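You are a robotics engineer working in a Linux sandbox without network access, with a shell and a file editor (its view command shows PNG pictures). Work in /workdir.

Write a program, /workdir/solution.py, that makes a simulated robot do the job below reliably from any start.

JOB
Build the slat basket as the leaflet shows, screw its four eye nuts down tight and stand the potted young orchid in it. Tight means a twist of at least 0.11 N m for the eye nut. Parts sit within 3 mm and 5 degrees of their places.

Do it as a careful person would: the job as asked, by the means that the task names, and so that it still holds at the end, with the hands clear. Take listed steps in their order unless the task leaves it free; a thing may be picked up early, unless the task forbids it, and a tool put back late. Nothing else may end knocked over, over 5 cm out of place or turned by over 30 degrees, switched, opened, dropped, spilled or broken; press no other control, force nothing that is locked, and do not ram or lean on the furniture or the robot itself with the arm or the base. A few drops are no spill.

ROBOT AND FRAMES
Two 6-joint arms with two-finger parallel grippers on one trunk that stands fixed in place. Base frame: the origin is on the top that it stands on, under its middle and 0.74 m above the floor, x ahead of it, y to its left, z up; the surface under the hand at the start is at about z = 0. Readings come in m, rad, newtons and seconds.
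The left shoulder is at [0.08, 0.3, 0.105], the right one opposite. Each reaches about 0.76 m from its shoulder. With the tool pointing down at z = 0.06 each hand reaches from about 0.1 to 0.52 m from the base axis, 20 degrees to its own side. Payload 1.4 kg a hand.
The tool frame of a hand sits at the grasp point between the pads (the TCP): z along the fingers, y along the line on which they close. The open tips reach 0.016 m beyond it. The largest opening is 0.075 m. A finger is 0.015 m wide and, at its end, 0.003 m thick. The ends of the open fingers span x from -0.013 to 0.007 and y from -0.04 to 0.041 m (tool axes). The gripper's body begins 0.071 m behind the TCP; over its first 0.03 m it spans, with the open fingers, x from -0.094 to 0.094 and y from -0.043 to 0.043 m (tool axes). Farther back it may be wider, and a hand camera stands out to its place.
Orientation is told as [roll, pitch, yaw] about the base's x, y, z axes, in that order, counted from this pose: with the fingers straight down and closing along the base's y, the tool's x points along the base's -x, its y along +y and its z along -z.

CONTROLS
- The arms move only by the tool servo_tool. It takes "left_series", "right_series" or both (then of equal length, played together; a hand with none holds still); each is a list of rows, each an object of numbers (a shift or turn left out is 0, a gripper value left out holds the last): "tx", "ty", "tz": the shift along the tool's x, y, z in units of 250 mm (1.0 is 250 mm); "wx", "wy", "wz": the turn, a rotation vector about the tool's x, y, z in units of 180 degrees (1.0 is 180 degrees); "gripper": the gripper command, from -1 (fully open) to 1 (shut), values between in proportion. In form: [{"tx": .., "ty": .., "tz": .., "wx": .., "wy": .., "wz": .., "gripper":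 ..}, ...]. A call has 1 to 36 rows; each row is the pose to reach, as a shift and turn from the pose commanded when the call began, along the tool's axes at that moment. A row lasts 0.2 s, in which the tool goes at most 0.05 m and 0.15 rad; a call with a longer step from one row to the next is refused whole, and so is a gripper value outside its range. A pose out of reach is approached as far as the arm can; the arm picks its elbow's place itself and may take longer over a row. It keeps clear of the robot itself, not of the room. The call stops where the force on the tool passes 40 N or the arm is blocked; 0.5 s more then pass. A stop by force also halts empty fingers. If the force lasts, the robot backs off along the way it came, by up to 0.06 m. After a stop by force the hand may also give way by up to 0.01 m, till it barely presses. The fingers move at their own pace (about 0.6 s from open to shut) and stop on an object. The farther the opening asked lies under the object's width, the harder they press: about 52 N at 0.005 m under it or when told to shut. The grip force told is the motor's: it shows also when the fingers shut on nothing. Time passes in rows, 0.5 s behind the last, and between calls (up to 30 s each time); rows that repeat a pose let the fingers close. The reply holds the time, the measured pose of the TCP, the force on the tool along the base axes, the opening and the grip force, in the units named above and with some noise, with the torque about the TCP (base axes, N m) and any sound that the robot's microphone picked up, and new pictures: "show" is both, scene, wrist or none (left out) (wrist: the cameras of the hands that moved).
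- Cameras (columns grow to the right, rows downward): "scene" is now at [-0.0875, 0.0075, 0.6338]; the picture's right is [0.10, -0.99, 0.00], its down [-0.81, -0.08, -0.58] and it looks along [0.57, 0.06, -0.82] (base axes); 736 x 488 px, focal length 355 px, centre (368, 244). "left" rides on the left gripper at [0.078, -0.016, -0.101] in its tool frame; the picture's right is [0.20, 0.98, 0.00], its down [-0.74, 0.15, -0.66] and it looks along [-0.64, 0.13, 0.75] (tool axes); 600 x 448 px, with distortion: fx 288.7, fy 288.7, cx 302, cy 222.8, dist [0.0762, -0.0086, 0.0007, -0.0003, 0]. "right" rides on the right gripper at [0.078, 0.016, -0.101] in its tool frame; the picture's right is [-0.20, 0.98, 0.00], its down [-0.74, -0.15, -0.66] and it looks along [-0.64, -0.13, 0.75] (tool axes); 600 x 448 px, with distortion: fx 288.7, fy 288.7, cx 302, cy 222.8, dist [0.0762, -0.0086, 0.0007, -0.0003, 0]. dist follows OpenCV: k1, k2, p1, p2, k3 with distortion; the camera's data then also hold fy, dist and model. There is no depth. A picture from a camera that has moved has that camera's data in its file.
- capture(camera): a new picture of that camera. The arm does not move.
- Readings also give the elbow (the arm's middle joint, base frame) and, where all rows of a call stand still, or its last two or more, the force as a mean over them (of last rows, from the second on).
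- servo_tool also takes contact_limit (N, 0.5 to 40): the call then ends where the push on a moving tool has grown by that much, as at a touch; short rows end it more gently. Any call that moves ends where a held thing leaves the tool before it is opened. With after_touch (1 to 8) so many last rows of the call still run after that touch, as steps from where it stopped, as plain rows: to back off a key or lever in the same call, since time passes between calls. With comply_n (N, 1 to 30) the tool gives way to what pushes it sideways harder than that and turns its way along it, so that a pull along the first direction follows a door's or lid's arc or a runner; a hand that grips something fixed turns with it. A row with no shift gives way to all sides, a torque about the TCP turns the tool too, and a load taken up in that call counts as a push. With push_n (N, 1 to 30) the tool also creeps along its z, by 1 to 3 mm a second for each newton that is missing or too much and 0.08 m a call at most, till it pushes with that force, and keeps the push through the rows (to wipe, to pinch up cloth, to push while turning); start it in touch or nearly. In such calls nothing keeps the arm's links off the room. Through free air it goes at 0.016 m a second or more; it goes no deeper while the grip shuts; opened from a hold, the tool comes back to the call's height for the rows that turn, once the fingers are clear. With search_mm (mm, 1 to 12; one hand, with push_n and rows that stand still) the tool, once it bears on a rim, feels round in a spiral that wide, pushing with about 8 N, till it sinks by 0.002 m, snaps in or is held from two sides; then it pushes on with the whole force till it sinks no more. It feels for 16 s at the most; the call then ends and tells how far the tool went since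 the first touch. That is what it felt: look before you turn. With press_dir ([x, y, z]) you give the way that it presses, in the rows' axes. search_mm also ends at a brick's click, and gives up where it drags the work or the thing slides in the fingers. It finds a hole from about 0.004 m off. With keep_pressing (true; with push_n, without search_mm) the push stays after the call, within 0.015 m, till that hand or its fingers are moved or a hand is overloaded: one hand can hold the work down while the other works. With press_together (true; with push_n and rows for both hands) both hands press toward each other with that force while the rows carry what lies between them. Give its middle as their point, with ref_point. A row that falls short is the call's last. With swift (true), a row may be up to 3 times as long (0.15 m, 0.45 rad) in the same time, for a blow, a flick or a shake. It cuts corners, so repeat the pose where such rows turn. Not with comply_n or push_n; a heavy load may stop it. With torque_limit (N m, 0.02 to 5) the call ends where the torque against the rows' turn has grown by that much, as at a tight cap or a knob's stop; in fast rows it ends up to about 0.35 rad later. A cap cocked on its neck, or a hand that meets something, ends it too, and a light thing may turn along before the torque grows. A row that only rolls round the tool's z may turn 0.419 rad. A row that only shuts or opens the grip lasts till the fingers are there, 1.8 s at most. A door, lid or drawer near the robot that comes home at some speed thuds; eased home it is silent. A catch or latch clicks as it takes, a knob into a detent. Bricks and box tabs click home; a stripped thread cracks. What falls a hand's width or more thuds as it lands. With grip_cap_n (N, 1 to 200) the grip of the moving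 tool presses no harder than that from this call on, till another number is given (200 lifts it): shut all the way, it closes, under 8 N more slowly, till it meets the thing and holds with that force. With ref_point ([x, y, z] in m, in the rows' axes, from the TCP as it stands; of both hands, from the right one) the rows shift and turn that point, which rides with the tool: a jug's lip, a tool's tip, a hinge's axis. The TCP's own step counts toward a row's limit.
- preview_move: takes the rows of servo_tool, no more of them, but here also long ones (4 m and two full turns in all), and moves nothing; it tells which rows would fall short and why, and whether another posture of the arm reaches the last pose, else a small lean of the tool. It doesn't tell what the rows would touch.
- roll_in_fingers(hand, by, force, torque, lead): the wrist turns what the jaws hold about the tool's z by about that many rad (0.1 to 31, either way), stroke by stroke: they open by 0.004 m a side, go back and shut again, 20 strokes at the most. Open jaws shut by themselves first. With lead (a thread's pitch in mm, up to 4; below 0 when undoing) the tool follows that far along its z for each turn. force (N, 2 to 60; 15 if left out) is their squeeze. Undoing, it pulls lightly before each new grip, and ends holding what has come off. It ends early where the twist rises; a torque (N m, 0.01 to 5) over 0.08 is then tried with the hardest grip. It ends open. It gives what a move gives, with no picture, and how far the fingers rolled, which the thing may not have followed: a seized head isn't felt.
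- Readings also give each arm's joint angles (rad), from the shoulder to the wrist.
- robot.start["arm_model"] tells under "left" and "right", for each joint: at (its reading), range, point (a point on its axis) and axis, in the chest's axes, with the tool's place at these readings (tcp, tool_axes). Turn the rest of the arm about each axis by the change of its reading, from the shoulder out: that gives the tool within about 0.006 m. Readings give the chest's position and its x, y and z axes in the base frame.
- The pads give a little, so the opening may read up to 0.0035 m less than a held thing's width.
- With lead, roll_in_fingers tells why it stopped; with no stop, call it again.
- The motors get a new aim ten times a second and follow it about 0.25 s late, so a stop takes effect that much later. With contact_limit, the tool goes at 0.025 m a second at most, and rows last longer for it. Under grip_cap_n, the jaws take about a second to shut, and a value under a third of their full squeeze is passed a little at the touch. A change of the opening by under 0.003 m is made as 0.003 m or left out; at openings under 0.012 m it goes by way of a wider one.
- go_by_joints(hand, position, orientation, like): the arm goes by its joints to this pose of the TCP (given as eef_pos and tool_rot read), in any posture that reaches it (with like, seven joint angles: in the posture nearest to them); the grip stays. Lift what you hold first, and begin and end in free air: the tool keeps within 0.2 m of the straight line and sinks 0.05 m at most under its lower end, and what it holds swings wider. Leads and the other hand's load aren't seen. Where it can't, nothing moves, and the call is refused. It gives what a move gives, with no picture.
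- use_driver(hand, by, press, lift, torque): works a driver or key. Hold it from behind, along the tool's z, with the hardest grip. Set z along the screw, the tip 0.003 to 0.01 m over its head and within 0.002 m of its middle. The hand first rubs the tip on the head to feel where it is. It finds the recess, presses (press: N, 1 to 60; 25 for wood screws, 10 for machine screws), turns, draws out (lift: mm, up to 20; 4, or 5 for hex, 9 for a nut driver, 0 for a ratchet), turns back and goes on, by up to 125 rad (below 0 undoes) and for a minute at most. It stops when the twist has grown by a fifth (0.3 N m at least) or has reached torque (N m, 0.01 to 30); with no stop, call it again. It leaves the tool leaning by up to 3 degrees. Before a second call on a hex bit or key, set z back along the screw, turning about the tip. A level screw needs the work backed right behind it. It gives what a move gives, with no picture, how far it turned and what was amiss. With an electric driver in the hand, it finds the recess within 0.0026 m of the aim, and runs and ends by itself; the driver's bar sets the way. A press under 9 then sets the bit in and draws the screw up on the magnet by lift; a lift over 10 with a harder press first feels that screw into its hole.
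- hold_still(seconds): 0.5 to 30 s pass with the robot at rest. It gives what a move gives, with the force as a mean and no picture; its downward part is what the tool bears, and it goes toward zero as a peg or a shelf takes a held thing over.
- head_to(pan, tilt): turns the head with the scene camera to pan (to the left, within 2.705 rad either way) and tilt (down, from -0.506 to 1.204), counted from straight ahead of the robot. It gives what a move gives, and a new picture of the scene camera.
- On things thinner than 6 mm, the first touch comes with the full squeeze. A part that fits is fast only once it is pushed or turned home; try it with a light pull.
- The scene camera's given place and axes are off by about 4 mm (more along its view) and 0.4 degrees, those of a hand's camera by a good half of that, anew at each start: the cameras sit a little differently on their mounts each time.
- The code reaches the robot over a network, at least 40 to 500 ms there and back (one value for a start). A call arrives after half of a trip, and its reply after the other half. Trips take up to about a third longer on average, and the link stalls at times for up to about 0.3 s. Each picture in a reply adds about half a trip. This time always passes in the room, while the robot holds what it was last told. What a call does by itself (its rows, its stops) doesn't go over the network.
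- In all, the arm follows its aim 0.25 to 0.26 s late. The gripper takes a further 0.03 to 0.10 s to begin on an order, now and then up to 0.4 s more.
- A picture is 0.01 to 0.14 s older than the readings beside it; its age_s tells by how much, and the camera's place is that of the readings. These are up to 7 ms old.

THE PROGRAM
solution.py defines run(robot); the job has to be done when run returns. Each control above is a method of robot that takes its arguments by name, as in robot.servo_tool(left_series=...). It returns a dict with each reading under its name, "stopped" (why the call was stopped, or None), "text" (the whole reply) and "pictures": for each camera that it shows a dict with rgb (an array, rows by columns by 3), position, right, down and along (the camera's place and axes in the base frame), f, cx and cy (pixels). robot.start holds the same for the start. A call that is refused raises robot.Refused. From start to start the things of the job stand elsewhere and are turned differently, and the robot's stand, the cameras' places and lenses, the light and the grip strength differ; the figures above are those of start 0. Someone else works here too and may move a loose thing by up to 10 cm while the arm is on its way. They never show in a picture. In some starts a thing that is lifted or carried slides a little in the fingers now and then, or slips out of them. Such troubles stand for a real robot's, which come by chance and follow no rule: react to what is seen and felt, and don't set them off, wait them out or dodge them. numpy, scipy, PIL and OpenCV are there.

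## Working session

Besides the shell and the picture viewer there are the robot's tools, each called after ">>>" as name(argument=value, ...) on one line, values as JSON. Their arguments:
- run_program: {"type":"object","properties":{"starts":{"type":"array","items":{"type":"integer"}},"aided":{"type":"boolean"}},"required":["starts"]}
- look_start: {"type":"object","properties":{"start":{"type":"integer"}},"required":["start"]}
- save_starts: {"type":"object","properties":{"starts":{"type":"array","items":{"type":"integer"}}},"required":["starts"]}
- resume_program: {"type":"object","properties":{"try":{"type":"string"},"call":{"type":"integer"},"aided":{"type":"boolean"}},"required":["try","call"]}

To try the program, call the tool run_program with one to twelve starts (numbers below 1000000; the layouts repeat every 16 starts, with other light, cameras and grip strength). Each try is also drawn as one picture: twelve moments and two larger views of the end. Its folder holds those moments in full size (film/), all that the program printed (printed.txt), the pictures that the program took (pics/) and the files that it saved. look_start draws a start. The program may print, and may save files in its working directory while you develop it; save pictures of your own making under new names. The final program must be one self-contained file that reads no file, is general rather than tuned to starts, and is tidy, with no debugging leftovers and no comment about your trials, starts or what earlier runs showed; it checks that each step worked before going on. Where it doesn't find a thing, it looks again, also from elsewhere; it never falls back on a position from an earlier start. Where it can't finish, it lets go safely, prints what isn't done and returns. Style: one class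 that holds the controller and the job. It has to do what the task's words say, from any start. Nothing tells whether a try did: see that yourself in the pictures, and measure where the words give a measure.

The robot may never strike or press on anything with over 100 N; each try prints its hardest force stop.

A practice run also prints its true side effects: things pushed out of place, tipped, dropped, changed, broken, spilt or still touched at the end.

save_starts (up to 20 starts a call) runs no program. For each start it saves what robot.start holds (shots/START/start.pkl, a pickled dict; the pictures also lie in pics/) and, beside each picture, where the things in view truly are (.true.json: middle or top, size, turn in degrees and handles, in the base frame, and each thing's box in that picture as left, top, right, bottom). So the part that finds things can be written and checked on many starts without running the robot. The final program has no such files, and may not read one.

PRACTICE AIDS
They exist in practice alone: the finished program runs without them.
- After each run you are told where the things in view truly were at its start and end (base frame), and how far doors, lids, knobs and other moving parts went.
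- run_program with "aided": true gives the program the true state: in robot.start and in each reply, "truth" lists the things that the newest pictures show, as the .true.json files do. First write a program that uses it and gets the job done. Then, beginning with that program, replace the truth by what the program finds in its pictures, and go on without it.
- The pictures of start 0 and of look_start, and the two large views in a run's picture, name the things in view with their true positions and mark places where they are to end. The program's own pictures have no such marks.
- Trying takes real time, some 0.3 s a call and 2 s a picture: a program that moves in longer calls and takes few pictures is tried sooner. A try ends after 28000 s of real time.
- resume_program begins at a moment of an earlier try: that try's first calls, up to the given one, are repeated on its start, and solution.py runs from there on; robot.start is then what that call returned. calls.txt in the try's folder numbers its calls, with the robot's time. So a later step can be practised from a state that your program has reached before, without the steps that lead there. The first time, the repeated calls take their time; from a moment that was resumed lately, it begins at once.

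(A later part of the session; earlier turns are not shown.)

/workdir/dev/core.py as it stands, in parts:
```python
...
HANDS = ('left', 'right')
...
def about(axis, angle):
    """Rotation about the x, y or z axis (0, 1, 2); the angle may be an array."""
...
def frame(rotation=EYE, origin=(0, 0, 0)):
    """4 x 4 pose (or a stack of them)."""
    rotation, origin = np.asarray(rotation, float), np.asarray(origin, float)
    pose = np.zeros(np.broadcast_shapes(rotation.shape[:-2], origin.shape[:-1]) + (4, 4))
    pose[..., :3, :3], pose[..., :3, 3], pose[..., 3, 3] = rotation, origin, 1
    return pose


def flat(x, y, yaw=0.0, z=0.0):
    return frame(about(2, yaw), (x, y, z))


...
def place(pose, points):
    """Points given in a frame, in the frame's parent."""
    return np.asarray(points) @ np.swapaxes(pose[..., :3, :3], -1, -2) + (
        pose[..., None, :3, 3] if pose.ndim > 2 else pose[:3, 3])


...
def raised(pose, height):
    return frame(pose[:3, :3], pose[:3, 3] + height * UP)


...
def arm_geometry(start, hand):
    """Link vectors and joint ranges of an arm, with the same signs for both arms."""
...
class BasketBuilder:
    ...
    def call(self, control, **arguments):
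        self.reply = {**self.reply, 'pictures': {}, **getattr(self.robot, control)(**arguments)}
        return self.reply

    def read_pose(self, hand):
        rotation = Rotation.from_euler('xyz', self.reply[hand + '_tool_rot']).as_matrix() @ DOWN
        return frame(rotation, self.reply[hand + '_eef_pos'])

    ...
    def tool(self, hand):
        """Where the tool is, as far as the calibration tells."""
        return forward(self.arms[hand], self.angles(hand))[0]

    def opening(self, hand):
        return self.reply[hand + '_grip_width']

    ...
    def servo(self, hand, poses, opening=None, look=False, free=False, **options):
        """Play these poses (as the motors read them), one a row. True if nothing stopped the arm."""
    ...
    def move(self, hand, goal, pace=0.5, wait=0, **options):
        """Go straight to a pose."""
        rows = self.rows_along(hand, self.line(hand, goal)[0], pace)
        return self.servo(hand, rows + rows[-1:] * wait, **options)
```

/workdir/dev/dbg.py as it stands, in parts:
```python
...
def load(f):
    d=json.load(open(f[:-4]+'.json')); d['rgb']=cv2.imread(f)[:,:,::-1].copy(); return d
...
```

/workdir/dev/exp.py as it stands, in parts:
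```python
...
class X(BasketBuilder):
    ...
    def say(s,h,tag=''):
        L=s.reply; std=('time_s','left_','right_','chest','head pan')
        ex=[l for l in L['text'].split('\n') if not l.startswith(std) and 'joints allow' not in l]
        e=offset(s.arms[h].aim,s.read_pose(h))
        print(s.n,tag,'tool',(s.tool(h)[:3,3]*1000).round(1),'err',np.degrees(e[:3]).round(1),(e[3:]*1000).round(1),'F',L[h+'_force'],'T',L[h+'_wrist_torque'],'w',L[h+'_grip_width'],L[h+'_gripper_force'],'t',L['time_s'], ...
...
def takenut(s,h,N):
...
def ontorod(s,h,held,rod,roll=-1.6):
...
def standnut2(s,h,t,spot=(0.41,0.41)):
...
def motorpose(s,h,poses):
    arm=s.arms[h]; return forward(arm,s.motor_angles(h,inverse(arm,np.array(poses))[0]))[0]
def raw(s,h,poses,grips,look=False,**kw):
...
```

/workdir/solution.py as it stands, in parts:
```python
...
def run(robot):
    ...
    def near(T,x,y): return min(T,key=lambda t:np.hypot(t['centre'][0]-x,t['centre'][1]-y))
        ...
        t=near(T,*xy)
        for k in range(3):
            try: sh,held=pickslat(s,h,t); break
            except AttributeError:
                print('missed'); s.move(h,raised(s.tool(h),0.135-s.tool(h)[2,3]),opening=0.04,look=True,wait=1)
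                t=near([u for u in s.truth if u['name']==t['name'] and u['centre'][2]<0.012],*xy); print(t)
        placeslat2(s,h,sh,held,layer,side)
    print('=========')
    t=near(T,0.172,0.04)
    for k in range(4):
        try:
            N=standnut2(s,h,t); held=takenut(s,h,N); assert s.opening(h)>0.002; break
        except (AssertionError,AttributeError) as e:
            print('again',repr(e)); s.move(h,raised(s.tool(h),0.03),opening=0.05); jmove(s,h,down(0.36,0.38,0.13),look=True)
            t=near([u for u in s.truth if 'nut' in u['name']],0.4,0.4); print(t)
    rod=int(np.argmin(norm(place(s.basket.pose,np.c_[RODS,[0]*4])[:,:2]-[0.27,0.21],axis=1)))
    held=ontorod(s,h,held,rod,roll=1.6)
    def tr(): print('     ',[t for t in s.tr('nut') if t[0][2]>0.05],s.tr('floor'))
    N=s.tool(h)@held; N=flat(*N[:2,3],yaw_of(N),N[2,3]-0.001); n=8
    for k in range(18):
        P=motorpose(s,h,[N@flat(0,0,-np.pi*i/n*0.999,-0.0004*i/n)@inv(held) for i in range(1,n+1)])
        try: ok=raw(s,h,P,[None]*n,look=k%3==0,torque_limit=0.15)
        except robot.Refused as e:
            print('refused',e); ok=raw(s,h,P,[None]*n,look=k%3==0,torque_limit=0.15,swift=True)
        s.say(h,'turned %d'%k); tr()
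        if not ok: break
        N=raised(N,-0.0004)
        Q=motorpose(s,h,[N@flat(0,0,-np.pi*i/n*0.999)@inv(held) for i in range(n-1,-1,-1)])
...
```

View /workdir/tmp/o.png

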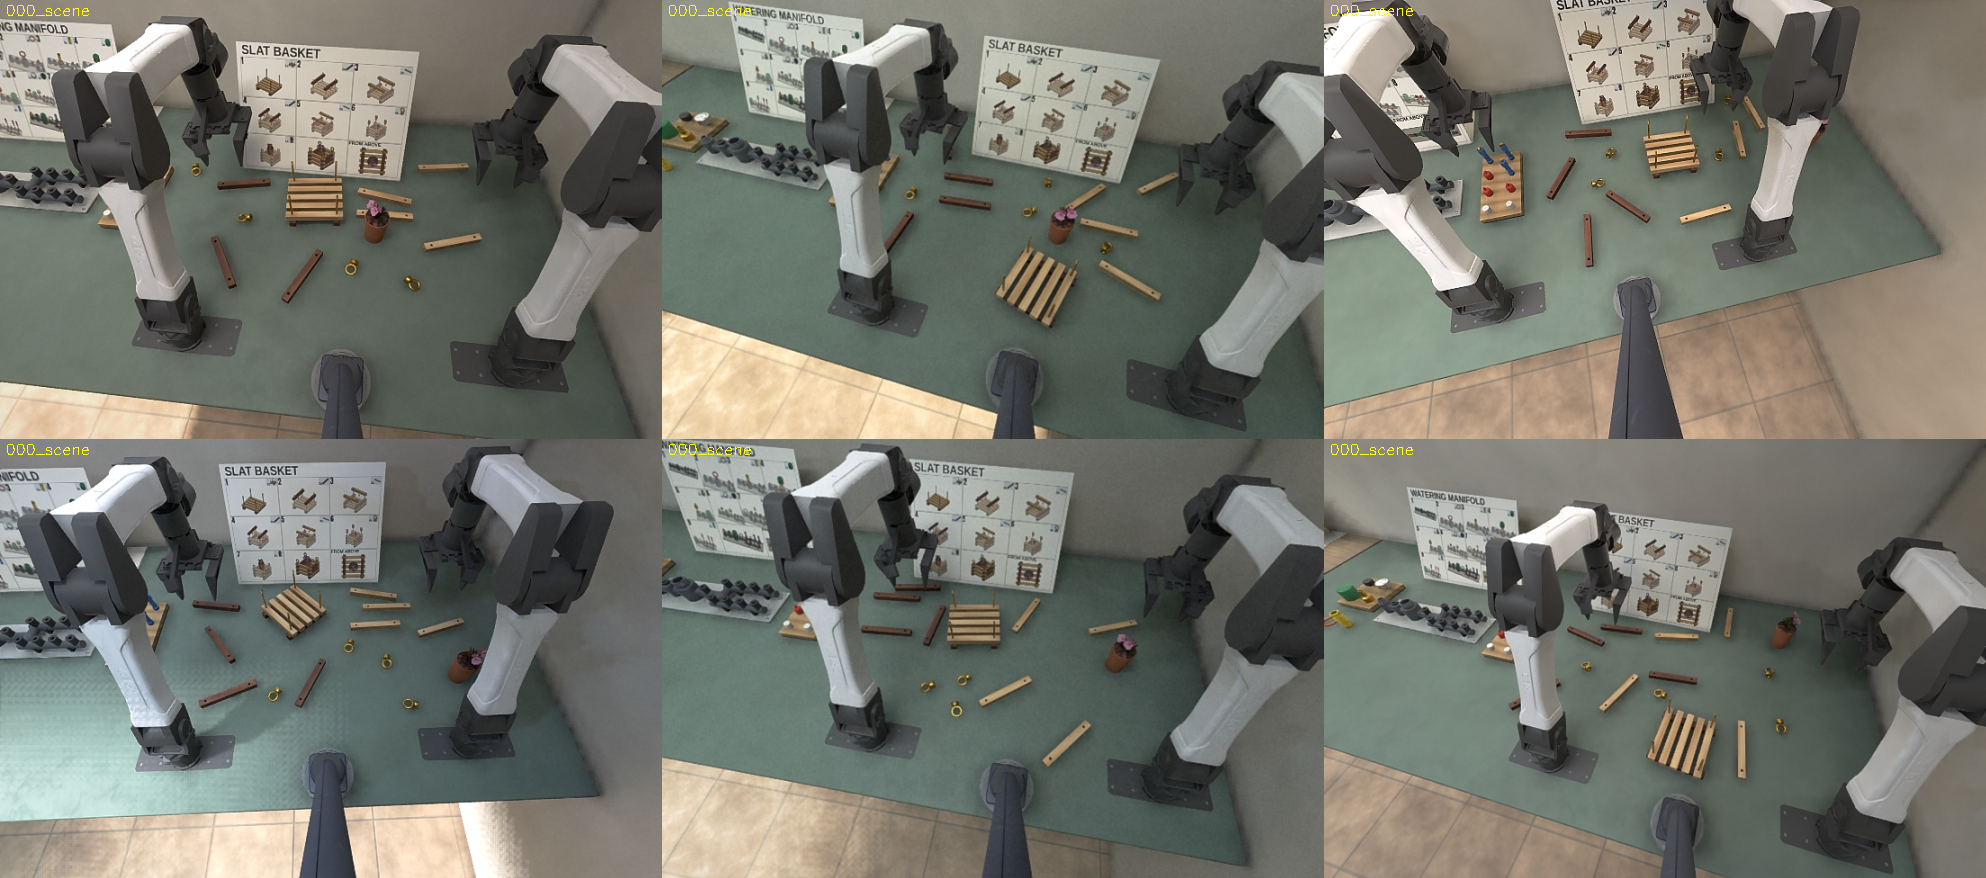

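```bash
cd /workdir
cp solution.py dev/old_022.py
python3 - <<'E'
s=open('solution.py').read()
i=s.index("    for k in range(18):")
s=s[:i]+'''    def stroke(n): return motorpose(s,h,[N@flat(0,0,-np.pi*i/n*0.999,-0.0004*i/n)@inv(held) for i in range(1,n+1)])
    for k in range(18):
        if k<9:
            ok=raw(s,h,stroke(8),[None]*8,look=k%4==0,torque_limit=0.15)
        else:
            P=[arm.aim]*3+list(stroke(16))
            ok=raw(s,h,P,[None]*len(P),look=True,torque_limit=0.2,push_n=22)
        s.say(h,'turned %d'%k); tr()
        if k>=9: print(s.reply['text'])
        if not ok: break
        if k>=9:
            s.call('hold_still',seconds=0.5); s.say(h,'rest'); arm.aim=s.read_pose(h)
        N=raised(N,-0.0004)
        Q=motorpose(s,h,[N@flat(0,0,-np.pi*i/n*0.999)@inv(held) for i in range(n-1,-1,-1)])
        raw(s,h,[arm.aim]+list(Q)+[Q[-1]]*2,[0.038]*(n+2)+[0],swift=True,look=k>=9); s.say(h,'again')
        if s.opening(h)<0.003 or s.opening(h)>0.008: break
    s.call('hold_still',seconds=1); s.say(h,'rest')
    for k in range(7):
        arm.aim=s.read_pose(h)
        P=[arm.aim]*4+[arm.aim@frame(about(2,0.03*i*(k+1)/2)) for i in (1,2,3,4,4,4,4,4)]
        raw(s,h,P,[None]*len(P),look=True,push_n=25); s.say(h,'more'); tr(); print(s.reply['left_joint angles'])
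    print(s.reply['text'])
    arm.aim=s.read_pose(h)
    s.servo(h,[arm.aim]*2,opening=0.038,look=True); s.say(h,'open'); tr()
    s.move(h,raised(s.tool(h),0.04),look=True); tr()
'''
open('solution.py','w').write(s)
E
ls runs/022_start9
```

```text
calls.txt
film
film.png
held100.png
held58.png
held76.png
held88.png
log.pkl
out.txt
pics
printed.txt
solution.py
v113_held.png
v117_lying.png
v119_tilted.png
v123_held.png
v124_held.png
v126_held.png
v129_standing.png
v132_top.png
v134_held.png
v135_held.png
v137_basket.png
v137_held.png
v139_basket.png
v139_held.png
v141_basket.png
v141_held.png
```

>>> resume_program(try="009_start9", call=53, aided=true)

```text
start 9: the program ran to its end; ended at 353 s after 108 calls; force stops 0; side effects: none; picture: runs/023_start9/film.png
truly, at the start (base frame, m): slat basket floor middle [0.318, 0.162, 0.049], turned -86.0 degrees; dark slat middle [0.222, 0.396, 0.008], turned -9.0 degrees; dark slat middle [0.222, 0.302, 0.008], turned 159.0 degrees; pale slat middle [0.315, -0.005, 0.008], turned -56.0 degrees; pale slat middle [0.163, 0.153, 0.008], turned 17.0 degrees; dark slat middle [0.463, 0.366, 0.008], turned 82.0 degrees; dark slat middle [0.236, 0.49, 0.008], turned 13.0 degrees; pale slat middle [0.372, 0.312, 0.008], turned -123.0 degrees; pale slat middle [0.14, -0.033, 0.008], turned 156.0 degrees; potted young orchid middle [0.366, -0.266, 0.06], turned -27.0 degrees; eye nut middle [0.455, 0.134, 0.006], turned 154.0 degrees; eye nut middle [0.177, 0.229, 0.006], turned -105.0 degrees; eye nut middle [0.431, -0.125, 0.006], turned -80.0 degrees; eye nut middle [0.172, 0.04, 0.006], turned -5.0 degrees; slat basket leaflet middle [0.597, 0.113, 0.133], turned -91.0 degrees; blue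 mister middle [0.403, 0.562, 0.042], turned -90.0 degrees
truly, at the end (base frame, m): slat basket floor middle [0.317, 0.158, 0.049], turned -87.0 degrees; dark slat middle [0.32, 0.106, 0.068], turned 3.0 degrees; dark slat middle [0.314, 0.209, 0.068], turned -177.0 degrees; pale slat middle [0.265, 0.154, 0.053], turned -87.0 degrees; pale slat middle [0.368, 0.16, 0.083], turned -87.0 degrees; dark slat middle [0.32, 0.106, 0.038], turned 3.0 degrees; dark slat middle [0.315, 0.209, 0.038], turned 3.0 degrees; pale slat middle [0.368, 0.16, 0.053], turned 93.0 degrees; pale slat middle [0.265, 0.155, 0.083], turned 93.0 degrees; potted young orchid middle [0.366, -0.266, 0.06], turned -27.0 degrees; eye nut middle [0.455, 0.134, 0.006], turned 154.0 degrees; eye nut middle [0.177, 0.229, 0.006], turned -105.0 degrees; eye nut middle [0.431, -0.125, 0.006], turned -80.0 degrees; eye nut middle [0.352, 0.322, 0.006], turned 78.0 degrees; slat basket leaflet middle [0.597, 0.113, 0.133], turned -91.0 degrees; blue mister middle [0.351, 0.562, 0.042], turned -90.0 degrees
```

```bash
cd /workdir; sed -n '/=====/,$p' runs/023_start9/out.txt | cut -c1-330; tail -5 runs/023_start9/printed.txt
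```

```text
=========
    nut n135 e0.90 c0.98 s4.1 [-0.99  0.16 -1.04] [ 1.22 -0.97  1.16]
115 down tool [172.6  36.8  22.2] err [-0.2  0.   0.6] [0.1 2.  2.1] F [0.5, -0.6, -0.9] T [0.03, 0.01, 0.02] w 0.05 0.1 t 239.0 
116 shut tool [173.2  37.3  21.6] err [-0.2  0.   0.3] [0.7 2.5 1.5] F [0.2, 0.2, 2.0] T [0.04, -0.04, 0.02] w 0.0251 52.7 t 240.9 
    held n117 e0.89 c0.97 s0.3 [0.42 0.54 0.2 ] [ 0.32  0.03 -0.48]
119 put tool [410.3 410.5  22.5] err [ 0.3 -0.1  0.1] [ 0.7 -1.3  0.8] F [-0.7, 0.2, -0.3] T [-0.02, -0.03, 0.0] w 0.0251 52.9 t 252.0 
[([0.177, 0.229, 0.006], -105.0, 103, {}), ([0.431, -0.125, 0.006], -80.0, 103, {}), ([0.406, 0.409, 0.006], -164.0, 103, {})]
    lying n135 e0.68 c0.98 s1.4 [0.19 0.19 0.35] [-0.37 -0.17 -1.33]
-1 33 [[ 0.222 -0.964  0.144  0.407]
 [-0.809 -0.265 -0.525  0.417]
 [ 0.545  0.    -0.839  0.019]
 [ 0.     0.     0.     1.   ]]
    tilted n114 e0.89 c0.98 s0.7 [ 0.5   0.35 -0.46] [-0.96 -0.7  -1.48]
      miss [ 0.34  0.12 -0.24] [-0.37  0.63 -1.79]
125 down tool [407.5 416.5  18. ] err [0. 0. 0.] [0. 0. 0.] F [1.1, 0.5, 0.6] T [0.0, -0.03, 0.0] w 0.0451 0.1 t 263.3 ["stopped in row 5 (left hand): the force on the tool changed by as much as was asked; the commanded pose now lies on the row's line, as far along as the tool got"]
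    at [-0.3  -0.06  0.09] [ 0.79 -0.32  0.39]
126 shut tool [407.3 417.7  17.8] err [ 0.3  0.2 -0.3] [-0.2  1.2 -0.2] F [0.8, 0.9, 1.1] T [0.01, 0.04, 0.0] w 0.0251 53.3 t 265.2 
    held n101 e0.80 c0.98 s1.3 [ 0.91 -0.47 -0.27] [ 1.18 -1.43  0.58]
    held n101 e0.87 c0.98 s0.3 [ 0.26 -0.93  0.21] [0.13 0.03 0.21]
[([0.177, 0.229, 0.006], -105.0, 103, {}), ([0.431, -0.125, 0.006], -80.0, 103, {}), ([0.407, 0.412, 0.039], -164.0, 102, {})]
(array([0.0077, 0.2419, 2.077 , 0.5273, 0.8766, 1.1877]), array(0.6593))
129 above tool [408.5 404.4  37.1] err [ 0.1 -0.1 -0.3] [-0.1 -0.1 -0.1] F [-0.3, -1.0, -0.1] T [0.0, 0.01, 0.02] w 0.0251 53.4 t 272.9 
[([0.177, 0.229, 0.006], -105.0, 103, {}), ([0.431, -0.125, 0.006], -80.0, 103, {}), ([0.406, 0.414, 0.026], 167.0, 18, {})]
    held n100 e0.76 c0.91 s0.6 [ 0.26 -1.16  0.64] [ 0.19 -0.01 -0.13]
130 touch tool [408.2 404.9  31. ] err [0. 0. 0.] [0. 0. 0.] F [0.2, 0.2, 0.7] T [-0.03, 0.02, 0.02] w 0.0251 53.5 t 275.3 ["stopped in row 5 (left hand): the force on the tool changed by as much as was asked; the commanded pose now lies on the row's line, as far along as the tool got"]
[([0.177, 0.229, 0.006], -105.0, 103, {}), ([0.431, -0.125, 0.006], -80.0, 103, {}), ([0.405, 0.415, 0.02], 167.0, 18, {})] [0.4095 0.4106 0.0023]
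[([0.177, 0.229, 0.006], -105.0, 103, {}), ([0.431, -0.125, 0.006], -80.0, 103, {}), ([0.404, 0.409, 0.018], 167.0, 0, {})]
[([0.177, 0.229, 0.006], -105.0, 103, {}), ([0.431, -0.125, 0.006], -80.0, 103, {}), ([0.404, 0.409, 0.018], 167.0, 0, {})]
    standing n120 e0.80 c0.92 s1.0 [ 0.44  0.03 -2.74] [-0.75 -2.79  0.86]
    top n99 e0.84 c0.97 s1.2 [ 0.08 -0.05  2.34] [-1.66  0.88  0.52]
      miss [ 0.1  -0.04  0.5 ] [-0.03  0.87  1.39]
      miss [ 0.07  0.05 -0.24] [0.09 0.06 0.29]
137 down tool [407.5 407.8  30.7] err [-0.2 -0.  -0.3] [-0.1 -0.9 -1.7] F [0.0, 1.3, -0.2] T [0.01, -0.01, -0.02] w 0.03 0.0 t 290.9 
138 shut tool [407.6 407.7  30.7] err [-0.2 -0.  -0.4] [ 0.  -1.  -1.7] F [-0.8, 0.0, 0.4] T [0.02, 0.01, -0.01] w 0.0049 52.6 t 292.9 
    held n31 e0.87 c0.98 s1.0 [ 0.57 -1.35  0.32] [-0.51 -0.13 -0.84]
    held n31 e0.87 c0.97 s0.3 [-0.45 -0.33 -0.15] [-0.28 -0.1   0.72]
[([0.455, 0.134, 0.006], 154.0, 103, {}), ([0.177, 0.229, 0.006], -105.0, 103, {}), ([0.431, -0.125, 0.006], -80.0, 103, {}), ([0.404, 0.408, 0.126], 166.0, 0, {})]
    rel [-0.62 -1.52 -0.06] [ 0.79 -0.25 -0.17]
    NOT SEEN held
    basket n270 e0.92 c0.89 s7.5 [ 0.07  0.11 -0.48] [-1.18 -2.48 -1.57]
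    nut off [ -4.    0.6 104.5] 0.11382128856374056
      miss [-0.13  0.09 -0.34] [-0.84 -2.9  -3.25]
      miss [-0.11  0.11 -0.34] [ 0.23 -0.47 -0.27]
      miss [ 0.21 -0.3   0.09] [-0.04  0.43  0.4 ]
    NOT SEEN held
    basket n277 e0.91 c0.87 s0.4 [-0.08  0.03 -0.01] [0.08 0.42 0.11]
    nut off [ -0.1  -0.7 100.6] 0.3761359797641112
      miss [ 0.14 -0.27  0.07] [0.12 1.04 0.47]
      miss [0.09 0.2  0.04] [-0.38  0.34 -0.47]
      miss [0.09 0.2  0.04] [-0.48  0.34 -0.47]
      miss [-0.05 -0.3   0.13] [ 0.52 -0.08 -0.54]
      miss [0.02 0.09 0.16] [-0.19  0.13  0.14]
149 on tool [264.2 210.3 114.9] err [-0.1 -0.1 -0. ] [-0.  -0.3 -0.1] F [0.2, -0.5, 0.0] T [0.01, 0.01, -0.02] w 0.0 40.6 t 315.4 
    NOT SEEN held
    basket n270 e0.93 c0.86 s0.0 [-0.03 -0.03  0.03] [ 0.25 -0.01  0.14]
    nut off [-0.8 -1.3 87.1] 0.08703197459320201
[([0.177, 0.229, 0.006], -105.0, 103, {}), ([0.431, -0.125, 0.006], -80.0, 103, {}), ([0.352, 0.322, 0.006], 78.0, 103, {})]
150 turned 0 tool [264.7 207.4 113.8] err [ 0.2 -0.2  0.4] [-0.   0.5  0.2] F [-0.6, 0.5, 1.8] T [-0.03, -0.01, -0.01] w 0.0 40.5 t 319.9 
      [] [([0.317, 0.159, 0.049], -87.0, 0, {})]
151 again tool [263.9 210.  113.3] err [0.  0.  0.1] [-0.3 -0.2 -0.2] F [-0.1, 0.4, 0.1] T [0.0, 0.03, -0.02] w 0.0 40.3 t 323.6 
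152 rest tool [263.9 210.  113.2] err [0.  0.  0.1] [-0.3 -0.2 -0.3] F [0.3, 0.5, 0.0] T [0.0, 0.01, 0.01] w 0.0 41.0 t 325.4 
153 more tool [262.  209.9 108.4] err [-0.5  0.1  0.1] [-1.9 -0.2 -4.7] F [-1.5, 5.9, 24.8] T [0.14, -0.06, 0.06] w 0.0 40.9 t 328.7 
      [] [([0.317, 0.159, 0.049], -87.0, 0, {})]
[0.175, -0.211, 0.0, 2.093, 1.271, 1.504, 1.55]
154 more tool [262.8 209.8 108.7] err [-0.2 -0.2  0.1] [ 0.7 -0.2  0.3] F [0.1, 5.1, 23.5] T [0.12, -0.06, 0.04] w 0.0 40.1 t 332.2 
      [] [([0.317, 0.158, 0.049], -87.0, 0, {})]
[0.176, -0.194, 0.0, 2.077, 1.264, 1.503, 1.433]
155 more tool [262.7 209.5 108.5] err [-0.   0.2  0.1] [-0.2 -0.4 -0.1] F [0.0, 6.4, 25.1] T [0.11, -0.07, 0.07] w 0.0 40.9 t 335.6 
      [] [([0.317, 0.158, 0.049], -87.0, 0, {})]
[0.185, -0.162, 0.0, 2.051, 1.262, 1.503, 1.264]
156 more tool [262.6 209.5 108.5] err [ 0.1  0.  -0.2] [-0.3 -0.1  0.1] F [0.2, 4.5, 24.1] T [0.09, -0.11, 0.03] w 0.0 40.9 t 339.1 
      [] [([0.317, 0.158, 0.049], -87.0, 0, {})]
[0.206, -0.126, 0.0, 2.018, 1.257, 1.504, 1.042]
157 more tool [262.5 209.5 108.5] err [-0.1 -0.   0. ] [-0.5  0.  -0.1] F [2.0, 1.8, 24.4] T [0.04, -0.11, 0.01] w 0.0 40.7 t 342.6 
      [] [([0.317, 0.158, 0.049], -87.0, 0, {})]
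[0.239, -0.089, 0.0, 1.984, 1.25, 1.503, 0.775]
158 more tool [262.4 209.8 108.9] err [0.1 0.1 0.2] [-0.6  0.4  0.2] F [0.5, 1.4, 24.8] T [0.05, -0.14, 0.08] w 0.0 40.8 t 346.1 
      [] [([0.317, 0.158, 0.049], -87.0, 0, {})]
[0.288, -0.056, 0.0, 1.95, 1.251, 1.503, 0.468]
159 more tool [262.7 209.9 109.1] err [0.2 0.1 0. ] [-0.3  0.5 -0.2] F [1.6, 0.4, 25.2] T [-0.02, -0.12, 0.03] w 0.0 41.1 t 349.6 
      [] [([0.317, 0.158, 0.049], -87.0, 0, {})]
[0.356, -0.037, 0.0, 1.929, 1.251, 1.506, 0.117]
time_s: 349.6
left_eef_pos: [0.2587, 0.2091, 0.109]
left_tool_rot: [-0.065, 0.009, -0.239]
left_force: [1.6, 0.4, 25.2]
left_mean force: [1.69, 1.02, 24.47]
left_wrist_torque: [-0.02, -0.12, 0.03]
left_grip_width: 0.0
left_gripper_force: 41.1
left_joint angles: [0.356, -0.037, 0.0, 1.929, 1.251, 1.506, 0.117]
left_elbow: [0.07, 0.2961, 0.369]
right_eef_pos: [0.3969, -0.2976, 0.1313]
right_tool_rot: [0.004, 0.005, -0.002]
right_force: [-0.4, -0.2, -0.1]
right_mean force: [-0.05, 0.14, 0.15]
right_wrist_torque: [-0.02, 0.01, -0.01]
right_grip_width: 0.0751
right_gripper_force: 0.0
right_joint angles: [0.005, 0.435, 0.0, 1.269, 1.443, 1.567, 0.005]
right_elbow: [0.1909, -0.2991, 0.344]
left joints allow a turn about the tool's z of: [2.269, -2.094]
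chest position: [-0.0001, 0.0001, 0.1049]
chest axes: [[1.0, 0.0, 0.0002], [0.0, 1.0, 0.0002], [-0.0002, -0.0002, 1.0]]
head pan, tilt: [0.222, 1.051]
160 open tool [266.4 224.7 109.4] err [ 4.1 -1.6 -1.4] [ 3.5 14.9 -0.2] F [2.5, 5.6, 26.5] T [-0.38, -0.08, 0.06] w 0.0373 0.0 t 351.2 
      [] [([0.317, 0.158, 0.049], -87.0, 0, {})]
      [] [([0.317, 0.158, 0.049], -87.0, 0, {})]
```

```bash
cd /workdir; python3 - <<'E'
s=open('solution.py').read()
s=s.replace('''            N=standnut2(s,h,t); held=takenut(s,h,N); assert s.opening(h)>0.002; break
''','''            N=standnut2(s,h,t); held=takenut(s,h,N); assert s.opening(h)>0.002
            held=ontorod(s,h,held,rod,roll=1.6); assert s.opening(h)>0.002; break
''')
s=s.replace('''    rod=int(np.argmin(norm(place(s.basket.pose,np.c_[RODS,[0]*4])[:,:2]-[0.27,0.21],axis=1)))
    held=ontorod(s,h,held,rod,roll=1.6)
''','')
s=s.replace('''    t=near(T,0.172,0.04)
''','''    t=near(T,0.172,0.04)
    rod=int(np.argmin(norm(place(s.basket.pose,np.c_[RODS,[0]*4])[:,:2]-[0.27,0.21],axis=1)))
''')
s=s.replace("s.call('hold_still',seconds=0.5); s.say(h,'rest'); arm.aim=s.read_pose(h)","""s.call('hold_still',seconds=0.5); s.say(h,'rest')
            for j in range(8):
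                if s.reply['left_force'][2]<3: break
                arm.aim=s.read_pose(h); s.servo(h,[raised(arm.aim,min(0.004,s.reply['left_force'][2]*0.0002))]*2); s.say(h,'ease')
            arm.aim=s.read_pose(h)""")
s=s.replace("""    s.servo(h,[arm.aim]*2,opening=0.038,look=True); s.say(h,'open'); tr()""","""    for j in range(10):
        if s.reply['left_force'][2]<3: break
        arm.aim=s.read_pose(h); s.servo(h,[raised(arm.aim,0.002)]*2); s.say(h,'ease')
    s.servo(h,[arm.aim]*2,opening=0.038,look=True); s.say(h,'open'); tr()""")
open('solution.py','w').write(s)
E
```

```text
(no output)
```

>>> resume_program(try="009_start9", call=53, aided=true)

```text
start 9: the program ran to its end; ended at 430 s after 135 calls; force stops 0; side effects: none; picture: runs/024_start9/film.png
truly, at the start (base frame, m): slat basket floor middle [0.318, 0.162, 0.049], turned -86.0 degrees; dark slat middle [0.222, 0.396, 0.008], turned -9.0 degrees; dark slat middle [0.222, 0.302, 0.008], turned 159.0 degrees; pale slat middle [0.315, -0.005, 0.008], turned -56.0 degrees; pale slat middle [0.163, 0.153, 0.008], turned 17.0 degrees; dark slat middle [0.463, 0.366, 0.008], turned 82.0 degrees; dark slat middle [0.236, 0.49, 0.008], turned 13.0 degrees; pale slat middle [0.372, 0.312, 0.008], turned -123.0 degrees; pale slat middle [0.14, -0.033, 0.008], turned 156.0 degrees; potted young orchid middle [0.366, -0.266, 0.06], turned -27.0 degrees; eye nut middle [0.455, 0.134, 0.006], turned 154.0 degrees; eye nut middle [0.177, 0.229, 0.006], turned -105.0 degrees; eye nut middle [0.431, -0.125, 0.006], turned -80.0 degrees; eye nut middle [0.172, 0.04, 0.006], turned -5.0 degrees; slat basket leaflet middle [0.597, 0.113, 0.133], turned -91.0 degrees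; blue mister middle [0.403, 0.562, 0.042], turned -90.0 degrees
truly, at the end (base frame, m): slat basket floor middle [0.179, 0.195, 0.049], turned 147.0 degrees; dark slat middle [0.136, 0.224, 0.067], turned -123.0 degrees; dark slat middle [0.222, 0.166, 0.067], turned 56.0 degrees; pale slat middle [0.208, 0.238, 0.052], turned 147.0 degrees; pale slat middle [0.15, 0.152, 0.082], turned 146.0 degrees; dark slat middle [0.136, 0.223, 0.038], turned -123.0 degrees; dark slat middle [0.222, 0.166, 0.037], turned -124.0 degrees; pale slat middle [0.151, 0.152, 0.053], turned -34.0 degrees; pale slat middle [0.208, 0.238, 0.082], turned -34.0 degrees; potted young orchid middle [0.366, -0.266, 0.06], turned -27.0 degrees; eye nut middle [0.455, 0.134, 0.006], turned 154.0 degrees; eye nut middle [0.189, 0.259, 0.006], turned -78.0 degrees; eye nut middle [0.431, -0.125, 0.006], turned -80.0 degrees; eye nut middle [0.251, 0.21, 0.108], turned 79.0 degrees; slat basket leaflet middle [0.597, 0.113, 0.133], turned -91.0 degrees; white blanking plug middle [0.247, 0.562, 0.021], turned -90.0 degrees
```

```bash
cd /workdir; sed -n '/ on tool.*w 0.004/,$p' runs/024_start9/out.txt | grep -v '^right_\|^chest\|^head\|^left_el\|^time\|^left joints\|^left_eef\|^left_tool\|^left_grip' | cut -c1-330; tail -5 runs/024_start9/printed.txt
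```

```text
139 on tool [263.9 207.8 123.4] err [0. 0. 0.] [0. 0. 0.] F [-1.7, 0.3, -2.1] T [0.19, -0.15, 0.01] w 0.0049 52.9 t 293.6 ["stopped in row 5 (left hand): the force on the tool changed by as much as was asked; the commanded pose now lies on the row's line, as far along as the tool got"]
    held n20 e0.75 c0.75 s0.1 [0.31 0.03 0.08] [0.2  0.12 0.11]
    basket n277 e0.84 c0.89 s6.8 [ 0.05 -0.05 -0.55] [-1.67  2.8  -0.28]
    nut off [ 0.2  0.4 95.3] 1.023083706989182
[([0.177, 0.229, 0.006], -105.0, 103, {}), ([0.431, -0.125, 0.006], -80.0, 103, {}), ([0.262, 0.209, 0.113], -99.0, 0, {})]
140 turned 0 tool [264.3 209.5 123.2] err [-0.3  0.5  0.6] [-0.4 -0.3  1.3] F [0.8, 0.0, 0.6] T [0.0, -0.04, 0.04] w 0.0049 52.9 t 298.1 
      [([0.26, 0.207, 0.113], 82.0, 0, {})] [([0.314, 0.158, 0.049], -87.0, 0, {})]
141 again tool [264.  207.5 122.7] err [-0.8  0.  -0.1] [ 0.2 -1.   0.8] F [0.8, -0.2, 0.7] T [-0.02, 0.01, -0.04] w 0.0049 53.0 t 302.3 
142 turned 1 tool [262.5 210.  123.2] err [-0.5  0.4  0.3] [-2.2  0.1  1.7] F [0.9, -1.6, 2.3] T [0.19, 0.18, 0.02] w 0.0049 52.7 t 304.8 
      [([0.258, 0.208, 0.112], -99.0, 1, {})] [([0.293, 0.142, 0.05], -106.0, 1, {})]
143 again tool [261.8 207.5 122. ] err [-0.9  0.5 -0.3] [-2.  -1.   0.6] F [0.2, 0.9, 2.6] T [-0.03, -0.11, 0.02] w 0.0049 52.4 t 308.4 
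144 turned 2 tool [262.9 209.4 122.2] err [-0.6  0.3  0.2] [-1.8 -0.4  1.1] F [0.6, -2.4, 2.7] T [0.17, 0.22, 0.0] w 0.0049 52.9 t 310.9 
      [([0.259, 0.21, 0.112], 81.0, 1, {})] [([0.291, 0.143, 0.05], -109.0, 1, {})]
145 again tool [263.8 207.2 122.8] err [-0.9  0.3  0. ] [-0.  -1.3  1.7] F [-0.4, -0.1, 0.3] T [-0.01, -0.11, 0.01] w 0.0049 53.5 t 314.4 
146 turned 3 tool [264.1 211.4 122.7] err [-0.2  0.   0.3] [-0.6  1.6  1.9] F [1.1, -3.2, 5.5] T [0.17, 0.19, 0.08] w 0.0049 53.0 t 316.9 
      [([0.26, 0.21, 0.112], -99.0, 1, {})] [([0.291, 0.142, 0.05], -110.0, 1, {})]
147 again tool [264.4 207.9 121.3] err [-0.7  0.1  0.1] [ 0.6 -0.6  0.6] F [0.8, -0.3, -1.0] T [-0.09, -0.1, 0.02] w 0.0049 52.9 t 320.4 
148 turned 4 tool [263.5 209.3 121.6] err [-0.1  0.7  0.5] [-1.2 -0.5  1.3] F [0.1, 0.5, 0.3] T [0.29, 0.04, 0.03] w 0.0049 52.7 t 322.9 
      [([0.259, 0.208, 0.111], 82.0, 1, {})] [([0.271, 0.134, 0.05], -126.0, 1, {})]
149 again tool [264.  207.  121.5] err [-0.8  0.1 -0. ] [ 0.2 -1.4  1.2] F [1.3, 0.2, -0.2] T [-0.05, -0.02, 0.0] w 0.0049 52.7 t 326.8 
150 turned 5 tool [262.7 209.9 121.2] err [-0.2  0.7  0.6] [-2.   0.1  1.3] F [-2.0, 0.4, -0.7] T [0.28, 0.04, 0.01] w 0.0049 52.8 t 329.3 
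      [([0.258, 0.209, 0.111], -99.0, 1, {})] [([0.256, 0.135, 0.05], -136.0, 1, {})]
151 again tool [263.8 206.9 121. ] err [-0.7  0.4  0.2] [ 0.  -1.5  1.1] F [-1.2, -0.3, 1.5] T [-0.03, -0.12, -0.03] w 0.0049 52.8 t 333.0 
152 turned 6 tool [263.6 210.5 121.3] err [-0.   0.3  0.5] [-1.1  0.7  1.8] F [-0.2, -2.3, 3.0] T [0.22, 0.07, 0.02] w 0.0049 52.7 t 335.6 
      [([0.259, 0.209, 0.111], 82.0, 1, {})] [([0.251, 0.135, 0.05], -142.0, 1, {})]
153 again tool [264.6 206.5 120.3] err [-0.8  0.1  0.1] [ 0.8 -1.9  0.8] F [0.2, 0.0, 1.1] T [-0.04, -0.04, -0.01] w 0.0049 53.2 t 339.3 
154 turned 7 tool [264.6 210.6 120.7] err [-0.2  0.2  0.1] [-0.1  0.8  1.5] F [1.1, -0.8, 1.1] T [0.28, 0.03, 0.02] w 0.0049 53.3 t 341.8 
      [([0.26, 0.21, 0.11], -99.0, 1, {})] [([0.246, 0.136, 0.05], -146.0, 1, {})]
155 again tool [264.5 207.2 119.9] err [-0.7 -0.2  0. ] [ 0.7 -1.2  0.8] F [1.3, -0.8, 0.7] T [-0.01, 0.05, -0.03] w 0.0049 53.2 t 345.3 
156 turned 8 tool [264.8 210.7 119.9] err [-0.   0.   0.5] [0.1 0.9 1.1] F [0.9, -2.1, 1.8] T [0.26, 0.01, 0.06] w 0.0049 52.9 t 347.8 
      [([0.261, 0.209, 0.11], 82.0, 1, {})] [([0.245, 0.136, 0.049], -148.0, 1, {})]
157 again tool [264.8 206.7 120. ] err [-0.6  0.1  0.1] [ 1.  -1.7  1.3] F [-0.2, 1.0, 1.1] T [-0.04, 0.0, 0.01] w 0.0049 52.7 t 351.6 
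158 turned 9 tool [266.2 209.4 118.7] err [-0.8 -0.6 -0.1] [ 1.5 -0.4  0.3] F [1.8, -2.5, 18.4] T [-0.21, 0.62, 0.04] w 0.0049 53.1 t 356.3 
      [([0.262, 0.208, 0.109], -99.0, 0, {})] [([0.245, 0.136, 0.049], -148.0, 0, {})]
left_force: [1.8, -2.5, 18.4]
left_wrist_torque: [-0.21, 0.62, 0.04]
left_joint angles: [0.592, -0.131, 0.0, 1.981, 1.3, 1.562, -1.121]
159 rest tool [266.1 209.4 118.8] err [-0.8 -0.6 -0.1] [ 1.4 -0.4  0.3] F [-1.0, -1.8, 21.0] T [-0.23, 0.51, 0.02] w 0.0049 52.8 t 357.9 
160 ease tool [265.8 209.7 119.2] err [ 0.   0.1 -0. ] [-0.3  0.3 -3.5] F [0.1, 0.3, 5.9] T [-0.25, 0.47, 0.05] w 0.0049 52.7 t 359.2 
161 ease tool [265.6 209.3 119.7] err [ 0.2  0.3 -0. ] [-0.2 -0.4 -0.7] F [1.3, 0.2, 1.8] T [0.01, 0.23, -0.01] w 0.0049 53.3 t 360.5 
162 again tool [264.6 206.9 118.8] err [-0.5 -0.4  0.2] [ 0.7 -1.5  0.4] F [0.1, 0.6, 9.2] T [0.1, 0.08, 0.0] w 0.0049 53.1 t 364.1 
163 turned 10 tool [265.6 210.  117.9] err [-0.2 -0.5  0. ] [ 0.9  0.2 -0.1] F [1.9, -2.2, 22.1] T [-0.32, 0.55, 0.02] w 0.0049 53.0 t 369.1 
      [([0.262, 0.208, 0.109], 81.0, 0, {})] [([0.245, 0.136, 0.049], -148.0, 0, {})]
left_force: [1.9, -2.2, 22.1]
left_wrist_torque: [-0.32, 0.55, 0.02]
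left_joint angles: [0.597, -0.127, 0.0, 1.983, 1.3, 1.571, -1.114]
164 rest tool [265.5 210.1 117.9] err [-0.2 -0.5  0. ] [ 0.8  0.3 -0.1] F [1.3, -1.2, 20.7] T [-0.29, 0.49, 0.01] w 0.0049 53.1 t 370.8 
165 ease tool [265.7 210.  118.5] err [0.1 0.1 0.1] [ 0.2 -0.1 -3.4] F [1.3, 1.1, 7.2] T [-0.3, 0.38, 0.0] w 0.0049 53.4 t 372.1 
166 ease tool [265.4 209.2 118.8] err [ 0.   0.1 -0.2] [-0.3 -0.7 -1.1] F [0.5, 1.0, 2.4] T [-0.2, 0.34, 0.02] w 0.0049 52.8 t 373.4 
167 again tool [264.7 207.4 118.4] err [-0.1  0.   0.1] [ 0.8 -1.   0.4] F [0.6, -0.5, 5.9] T [0.35, -0.07, -0.05] w 0.0049 53.2 t 376.9 
168 turned 11 tool [265.6 210.5 117.2] err [-0.1 -0.2  0.2] [ 0.9  0.7 -0.4] F [0.7, -2.2, 21.3] T [-0.4, 0.45, 0.04] w 0.0049 52.5 t 381.8 
      [([0.262, 0.208, 0.108], -99.0, 0, {})] [([0.246, 0.137, 0.049], -148.0, 0, {})]
left_force: [0.7, -2.2, 21.3]
left_wrist_torque: [-0.4, 0.45, 0.04]
left_joint angles: [0.593, -0.122, 0.0, 1.981, 1.304, 1.569, -1.112]
169 rest tool [265.5 210.5 117.2] err [ 0.  -0.2  0.1] [ 0.8  0.7 -0.4] F [0.3, -1.7, 21.8] T [-0.41, 0.46, 0.0] w 0.0049 53.1 t 383.3 
170 ease tool [265.4 210.  117.9] err [ 0.1  0.2 -0.1] [-0.1 -0.4 -3.3] F [0.9, 0.8, 7.3] T [-0.43, 0.29, 0.02] w 0.0049 53.3 t 384.6 
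171 ease tool [265.5 210.3 118.2] err [0.1 0.2 0.1] [ 0.1  0.2 -1.2] F [0.3, 3.3, 2.3] T [-0.33, 0.2, 0.02] w 0.0049 53.2 t 385.9 
172 again tool [263.7 206.7 118.2] err [-0.6  0.2  0. ] [-0.1 -1.7  0.7] F [-0.8, 1.9, 6.4] T [-0.09, -0.13, -0.01] w 0.0049 52.8 t 389.6 
173 turned 12 tool [261.2 209.7 118.2] err [0. 0. 0.] [0. 0. 0.] F [-0.4, 0.8, 2.8] T [-0.14, -0.34, 0.01] w 0.0049 53.1 t 393.5 ['stopped in row 12 (left hand): the torque grew by the amount asked; the commanded pose is now the measured one']
      [([0.261, 0.208, 0.108], 173.0, 0, {})] [([0.246, 0.136, 0.049], -146.0, 0, {})]
left_force: [-0.4, 0.8, 2.8]
left_wrist_torque: [-0.14, -0.34, 0.01]
left_joint angles: [0.356, -0.002, 0.0, 1.866, 1.328, 1.536, 0.257]
stopped in row 12 (left hand): the torque grew by the amount asked; the commanded pose is now the measured one
174 rest tool [261.3 209.7 118.2] err [0. 0. 0.] [0.1 0.  0. ] F [0.3, 0.1, 4.7] T [-0.08, -0.28, 0.01] w 0.0049 53.2 t 395.5 
175 more tool [259.6 209.5 115.3] err [ 0.1 -0.2  1.7] [-1.8 -0.1 -3. ] F [1.6, 0.8, 23.6] T [-0.04, -0.33, 0.17] w 0.0049 53.4 t 398.8 
      [([0.26, 0.208, 0.108], 172.0, 0, {})] [([0.246, 0.136, 0.049], -146.0, 0, {})]
[0.365, -0.009, 0.0, 1.883, 1.314, 1.536, 0.234]
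176 more tool [259.5 209.7 114.9] err [0.4 0.  0.4] [-0.2  0.3 -0.5] F [3.1, -1.9, 24.1] T [-0.09, -0.26, 0.16] w 0.0049 52.9 t 402.4 
      [([0.26, 0.208, 0.108], 166.0, 0, {})] [([0.246, 0.136, 0.049], -146.0, 0, {})]
[0.384, -0.003, 0.0, 1.881, 1.314, 1.541, 0.143]
177 more tool [259.5 210.  115.2] err [ 0.1 -0.3  0.5] [-0.3  0.5  0.1] F [2.9, 0.6, 25.0] T [-0.13, -0.07, 0.26] w 0.0049 52.8 t 405.9 
      [([0.26, 0.208, 0.108], 156.0, 0, {})] [([0.245, 0.136, 0.049], -146.0, 0, {})]
[0.412, -0.005, 0.0, 1.881, 1.312, 1.543, 0.002]
178 more tool [258.5 210.  115.5] err [0.3 0.1 0.6] [-1.3  0.3  0. ] F [4.1, -2.1, 27.2] T [-0.03, 0.05, 0.37] w 0.0049 53.2 t 409.3 
      [([0.259, 0.208, 0.108], 143.0, 0, {})] [([0.237, 0.137, 0.049], -152.0, 0, {})]
[0.452, -0.012, 0.0, 1.887, 1.314, 1.543, -0.19]
179 more tool [256.3 211.2 115.1] err [ 0.2  0.5 -0.2] [-2.5  1.6 -0.7] F [-0.3, -2.4, 25.4] T [-0.18, -0.34, 0.24] w 0.0049 53.3 t 412.8 
      [([0.255, 0.208, 0.108], 126.0, 0, {})] [([0.214, 0.147, 0.049], -169.0, 0, {})]
[0.499, -0.031, 0.0, 1.908, 1.319, 1.541, -0.447]
180 more tool [255.  213.9 114.9] err [0.7 0.4 0.4] [-1.6  3.2 -0.6] F [-1.6, -2.7, 26.1] T [0.05, -0.24, 0.19] w 0.0049 52.9 t 416.3 
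      [([0.253, 0.21, 0.108], 105.0, 1, {})] [([0.193, 0.166, 0.049], 172.0, 1, {})]
[0.546, -0.065, 0.0, 1.941, 1.332, 1.545, -0.752]
181 more tool [254.2 216.6 114.4] err [ 1.   0.2 -0.4] [-1.   3.4 -1.1] F [-1.5, -1.5, 25.1] T [-0.27, 0.0, 0.28] w 0.0049 53.0 t 419.8 
      [([0.251, 0.214, 0.108], 81.0, 1, {})] [([0.178, 0.198, 0.05], 148.0, 1, {})]
[0.59, -0.12, 0.0, 1.995, 1.346, 1.553, -1.133]
left_force: [-1.5, -1.5, 25.1]
left_mean force: [-1.28, -1.73, 24.76]
left_wrist_torque: [-0.27, 0.0, 0.28]
left_joint angles: [0.59, -0.12, 0.0, 1.995, 1.346, 1.553, -1.133]
182 ease tool [255.3 215.9 115.6] err [-0.1 -0.2 -0.3] [ 1.1 -0.7 -0.8] F [-1.6, 0.5, 21.4] T [-0.32, -0.04, 0.21] w 0.0049 52.3 t 421.3 
183 ease tool [256.1 215.6 117.2] err [-0.  -0.2 -0.3] [ 0.8 -0.3 -0.4] F [-2.4, 0.8, 16.2] T [-0.39, 0.03, 0.2] w 0.0049 52.7 t 422.6 
184 ease tool [256.4 215.3 117.6] err [ 0.   0.1 -0.2] [ 0.3 -0.3 -1.6] F [-0.8, 1.8, 9.0] T [-0.18, 0.0, 0.17] w 0.0049 53.3 t 423.9 
185 ease tool [256.7 215.3 117.7] err [-0.1  0.  -0.5] [ 0.3  0.  -1.9] F [-2.2, 1.1, 5.3] T [0.04, -0.11, 0.07] w 0.0049 53.2 t 425.3 
186 ease tool [260.2 212.6 118.3] err [-0.6 -0.4 -0.6] [ 3.6 -2.6 -1.5] F [-1.8, 0.8, -1.6] T [0.21, -0.17, 0.01] w 0.0049 53.0 t 426.6 
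187 open tool [261.6 208.1 117.3] err [-1.9 -0.7 -0.9] [ 5.1 -7.1 -2.5] F [-0.6, 0.0, 0.9] T [0.01, 0.05, 0.0] w 0.0378 0.0 t 428.1 
      [([0.251, 0.21, 0.108], 79.0, 0, {})] [([0.179, 0.195, 0.049], 147.0, 0, {})]
      [([0.251, 0.21, 0.108], 79.0, 0, {})] [([0.179, 0.195, 0.049], 147.0, 0, {})]
```

```bash
cd /workdir
cp solution.py dev/old_024.py
python3 - <<'E'
import sys; sys.path.insert(0,'dev')
from dbg import *
st=pickle.load(open('shots/0/start.pkl','rb'))
for h in HANDS:
    a=arm_geometry(st,h); print(h,a)
import glob
for i in range(16):
    st=pickle.load(open(f'shots/{i}/start.pkl','rb'))
    p=st['pictures']['scene']
    print(i,st['head pan, tilt'],np.round(p['position'],3),p['f'],st['left_eef_pos'],st['right_eef_pos'])
E
```

```text
left namespace(base=array([0.0601, 0.2999, 0.    ]), links=array([[ 0.02  , -0.    ,  0.1049],
       [ 0.    , -0.    ,  0.264 ],
       [-0.0601,  0.    ,  0.2449],
       [-0.0001,  0.    ,  0.0741]]), tool=array([0.044 , 0.    , 0.1662]), limits=array([[-3.0194,  2.5831],
       [-1.5359,  2.0595],
       [ 0.0349,  3.0543],
       [-1.5359,  1.5359],
       [-1.5359,  1.5359],
       [-2.0595,  2.0595]]))
right namespace(base=array([ 0.0601, -0.3001,  0.    ]), links=array([[ 0.02  ,  0.    ,  0.1049],
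       [-0.    ,  0.    ,  0.264 ],
       [-0.06  , -0.    ,  0.245 ],
       [ 0.    ,  0.    ,  0.0741]]), tool=array([ 0.044 , -0.    ,  0.1663]), limits=array([[-2.5831,  3.0194],
       [-1.5359,  2.0595],
       [ 0.0349,  3.0543],
       [-1.5359,  1.5359],
       [-1.5359,  1.5359],
       [-2.0595,  2.0595]]))
0 [0.103, 0.956] [-0.088  0.008  0.634] 354.8 [0.3981, 0.2978, 0.1313] [0.3978, -0.2978, 0.1307]
1 [0.255, 0.953] [-0.089  0.018  0.634] 348.7 [0.3985, 0.298, 0.1251] [0.399, -0.2976, 0.1306]
2 [-0.229, 1.129] [-0.1   -0.014  0.622] 303.9 [0.3988, 0.2981, 0.1314] [0.3974, -0.2979, 0.1306]
3 [-0.044, 1.026] [-0.091 -0.003  0.629] 318.0 [0.3991, 0.298, 0.1241] [0.3981, -0.2982, 0.1309]
4 [0.164, 1.014] [-0.092  0.011  0.63 ] 324.5 [0.3982, 0.2981, 0.1314] [0.398, -0.2981, 0.1308]
5 [0.262, 0.906] [-0.087  0.02   0.638] 305.3 [0.3981, 0.298, 0.1316] [0.3989, -0.2979, 0.1307]
6 [-0.295, 1.033] [-0.095 -0.02   0.628] 331.7 [0.3988, 0.2979, 0.129] [0.3999, -0.2979, 0.1301]
7 [0.096, 0.969] [-0.088  0.007  0.633] 299.5 [0.3976, 0.2975, 0.1317] [0.3971, -0.2978, 0.1308]
8 [-0.002, 0.951] [-0.087 -0.     0.634] 283.4 [0.3985, 0.2977, 0.1316] [0.3972, -0.298, 0.1307]
9 [0.222, 1.051] [-0.095  0.015  0.627] 361.1 [0.3982, 0.2976, 0.1333] [0.3969, -0.2978, 0.1314]
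10 [-0.368, 0.991] [-0.094 -0.025  0.631] 303.6 [0.3993, 0.2981, 0.1144] [0.3992, -0.2981, 0.1306]
11 [0.042, 1.007] [-0.09   0.003  0.63 ] 340.4 [0.3995, 0.2979, 0.1085] [0.3976, -0.2979, 0.1311]
12 [0.042, 0.977] [-0.088  0.003  0.632] 382.2 [0.3995, 0.2972, 0.1183] [0.3982, -0.2977, 0.1306]
13 [-0.035, 0.96] [-0.087 -0.003  0.634] 322.0 [0.3983, 0.2974, 0.1276] [0.3994, -0.2982, 0.1302]
14 [-0.096, 0.927] [-0.086 -0.007  0.636] 285.7 [0.3986, 0.2979, 0.1315] [0.3983, -0.298, 0.1307]
15 [-0.047, 1.026] [-0.091 -0.003  0.629] 328.3 [0.3988, 0.2979, 0.1253] [0.3978, -0.2981, 0.1309]
```

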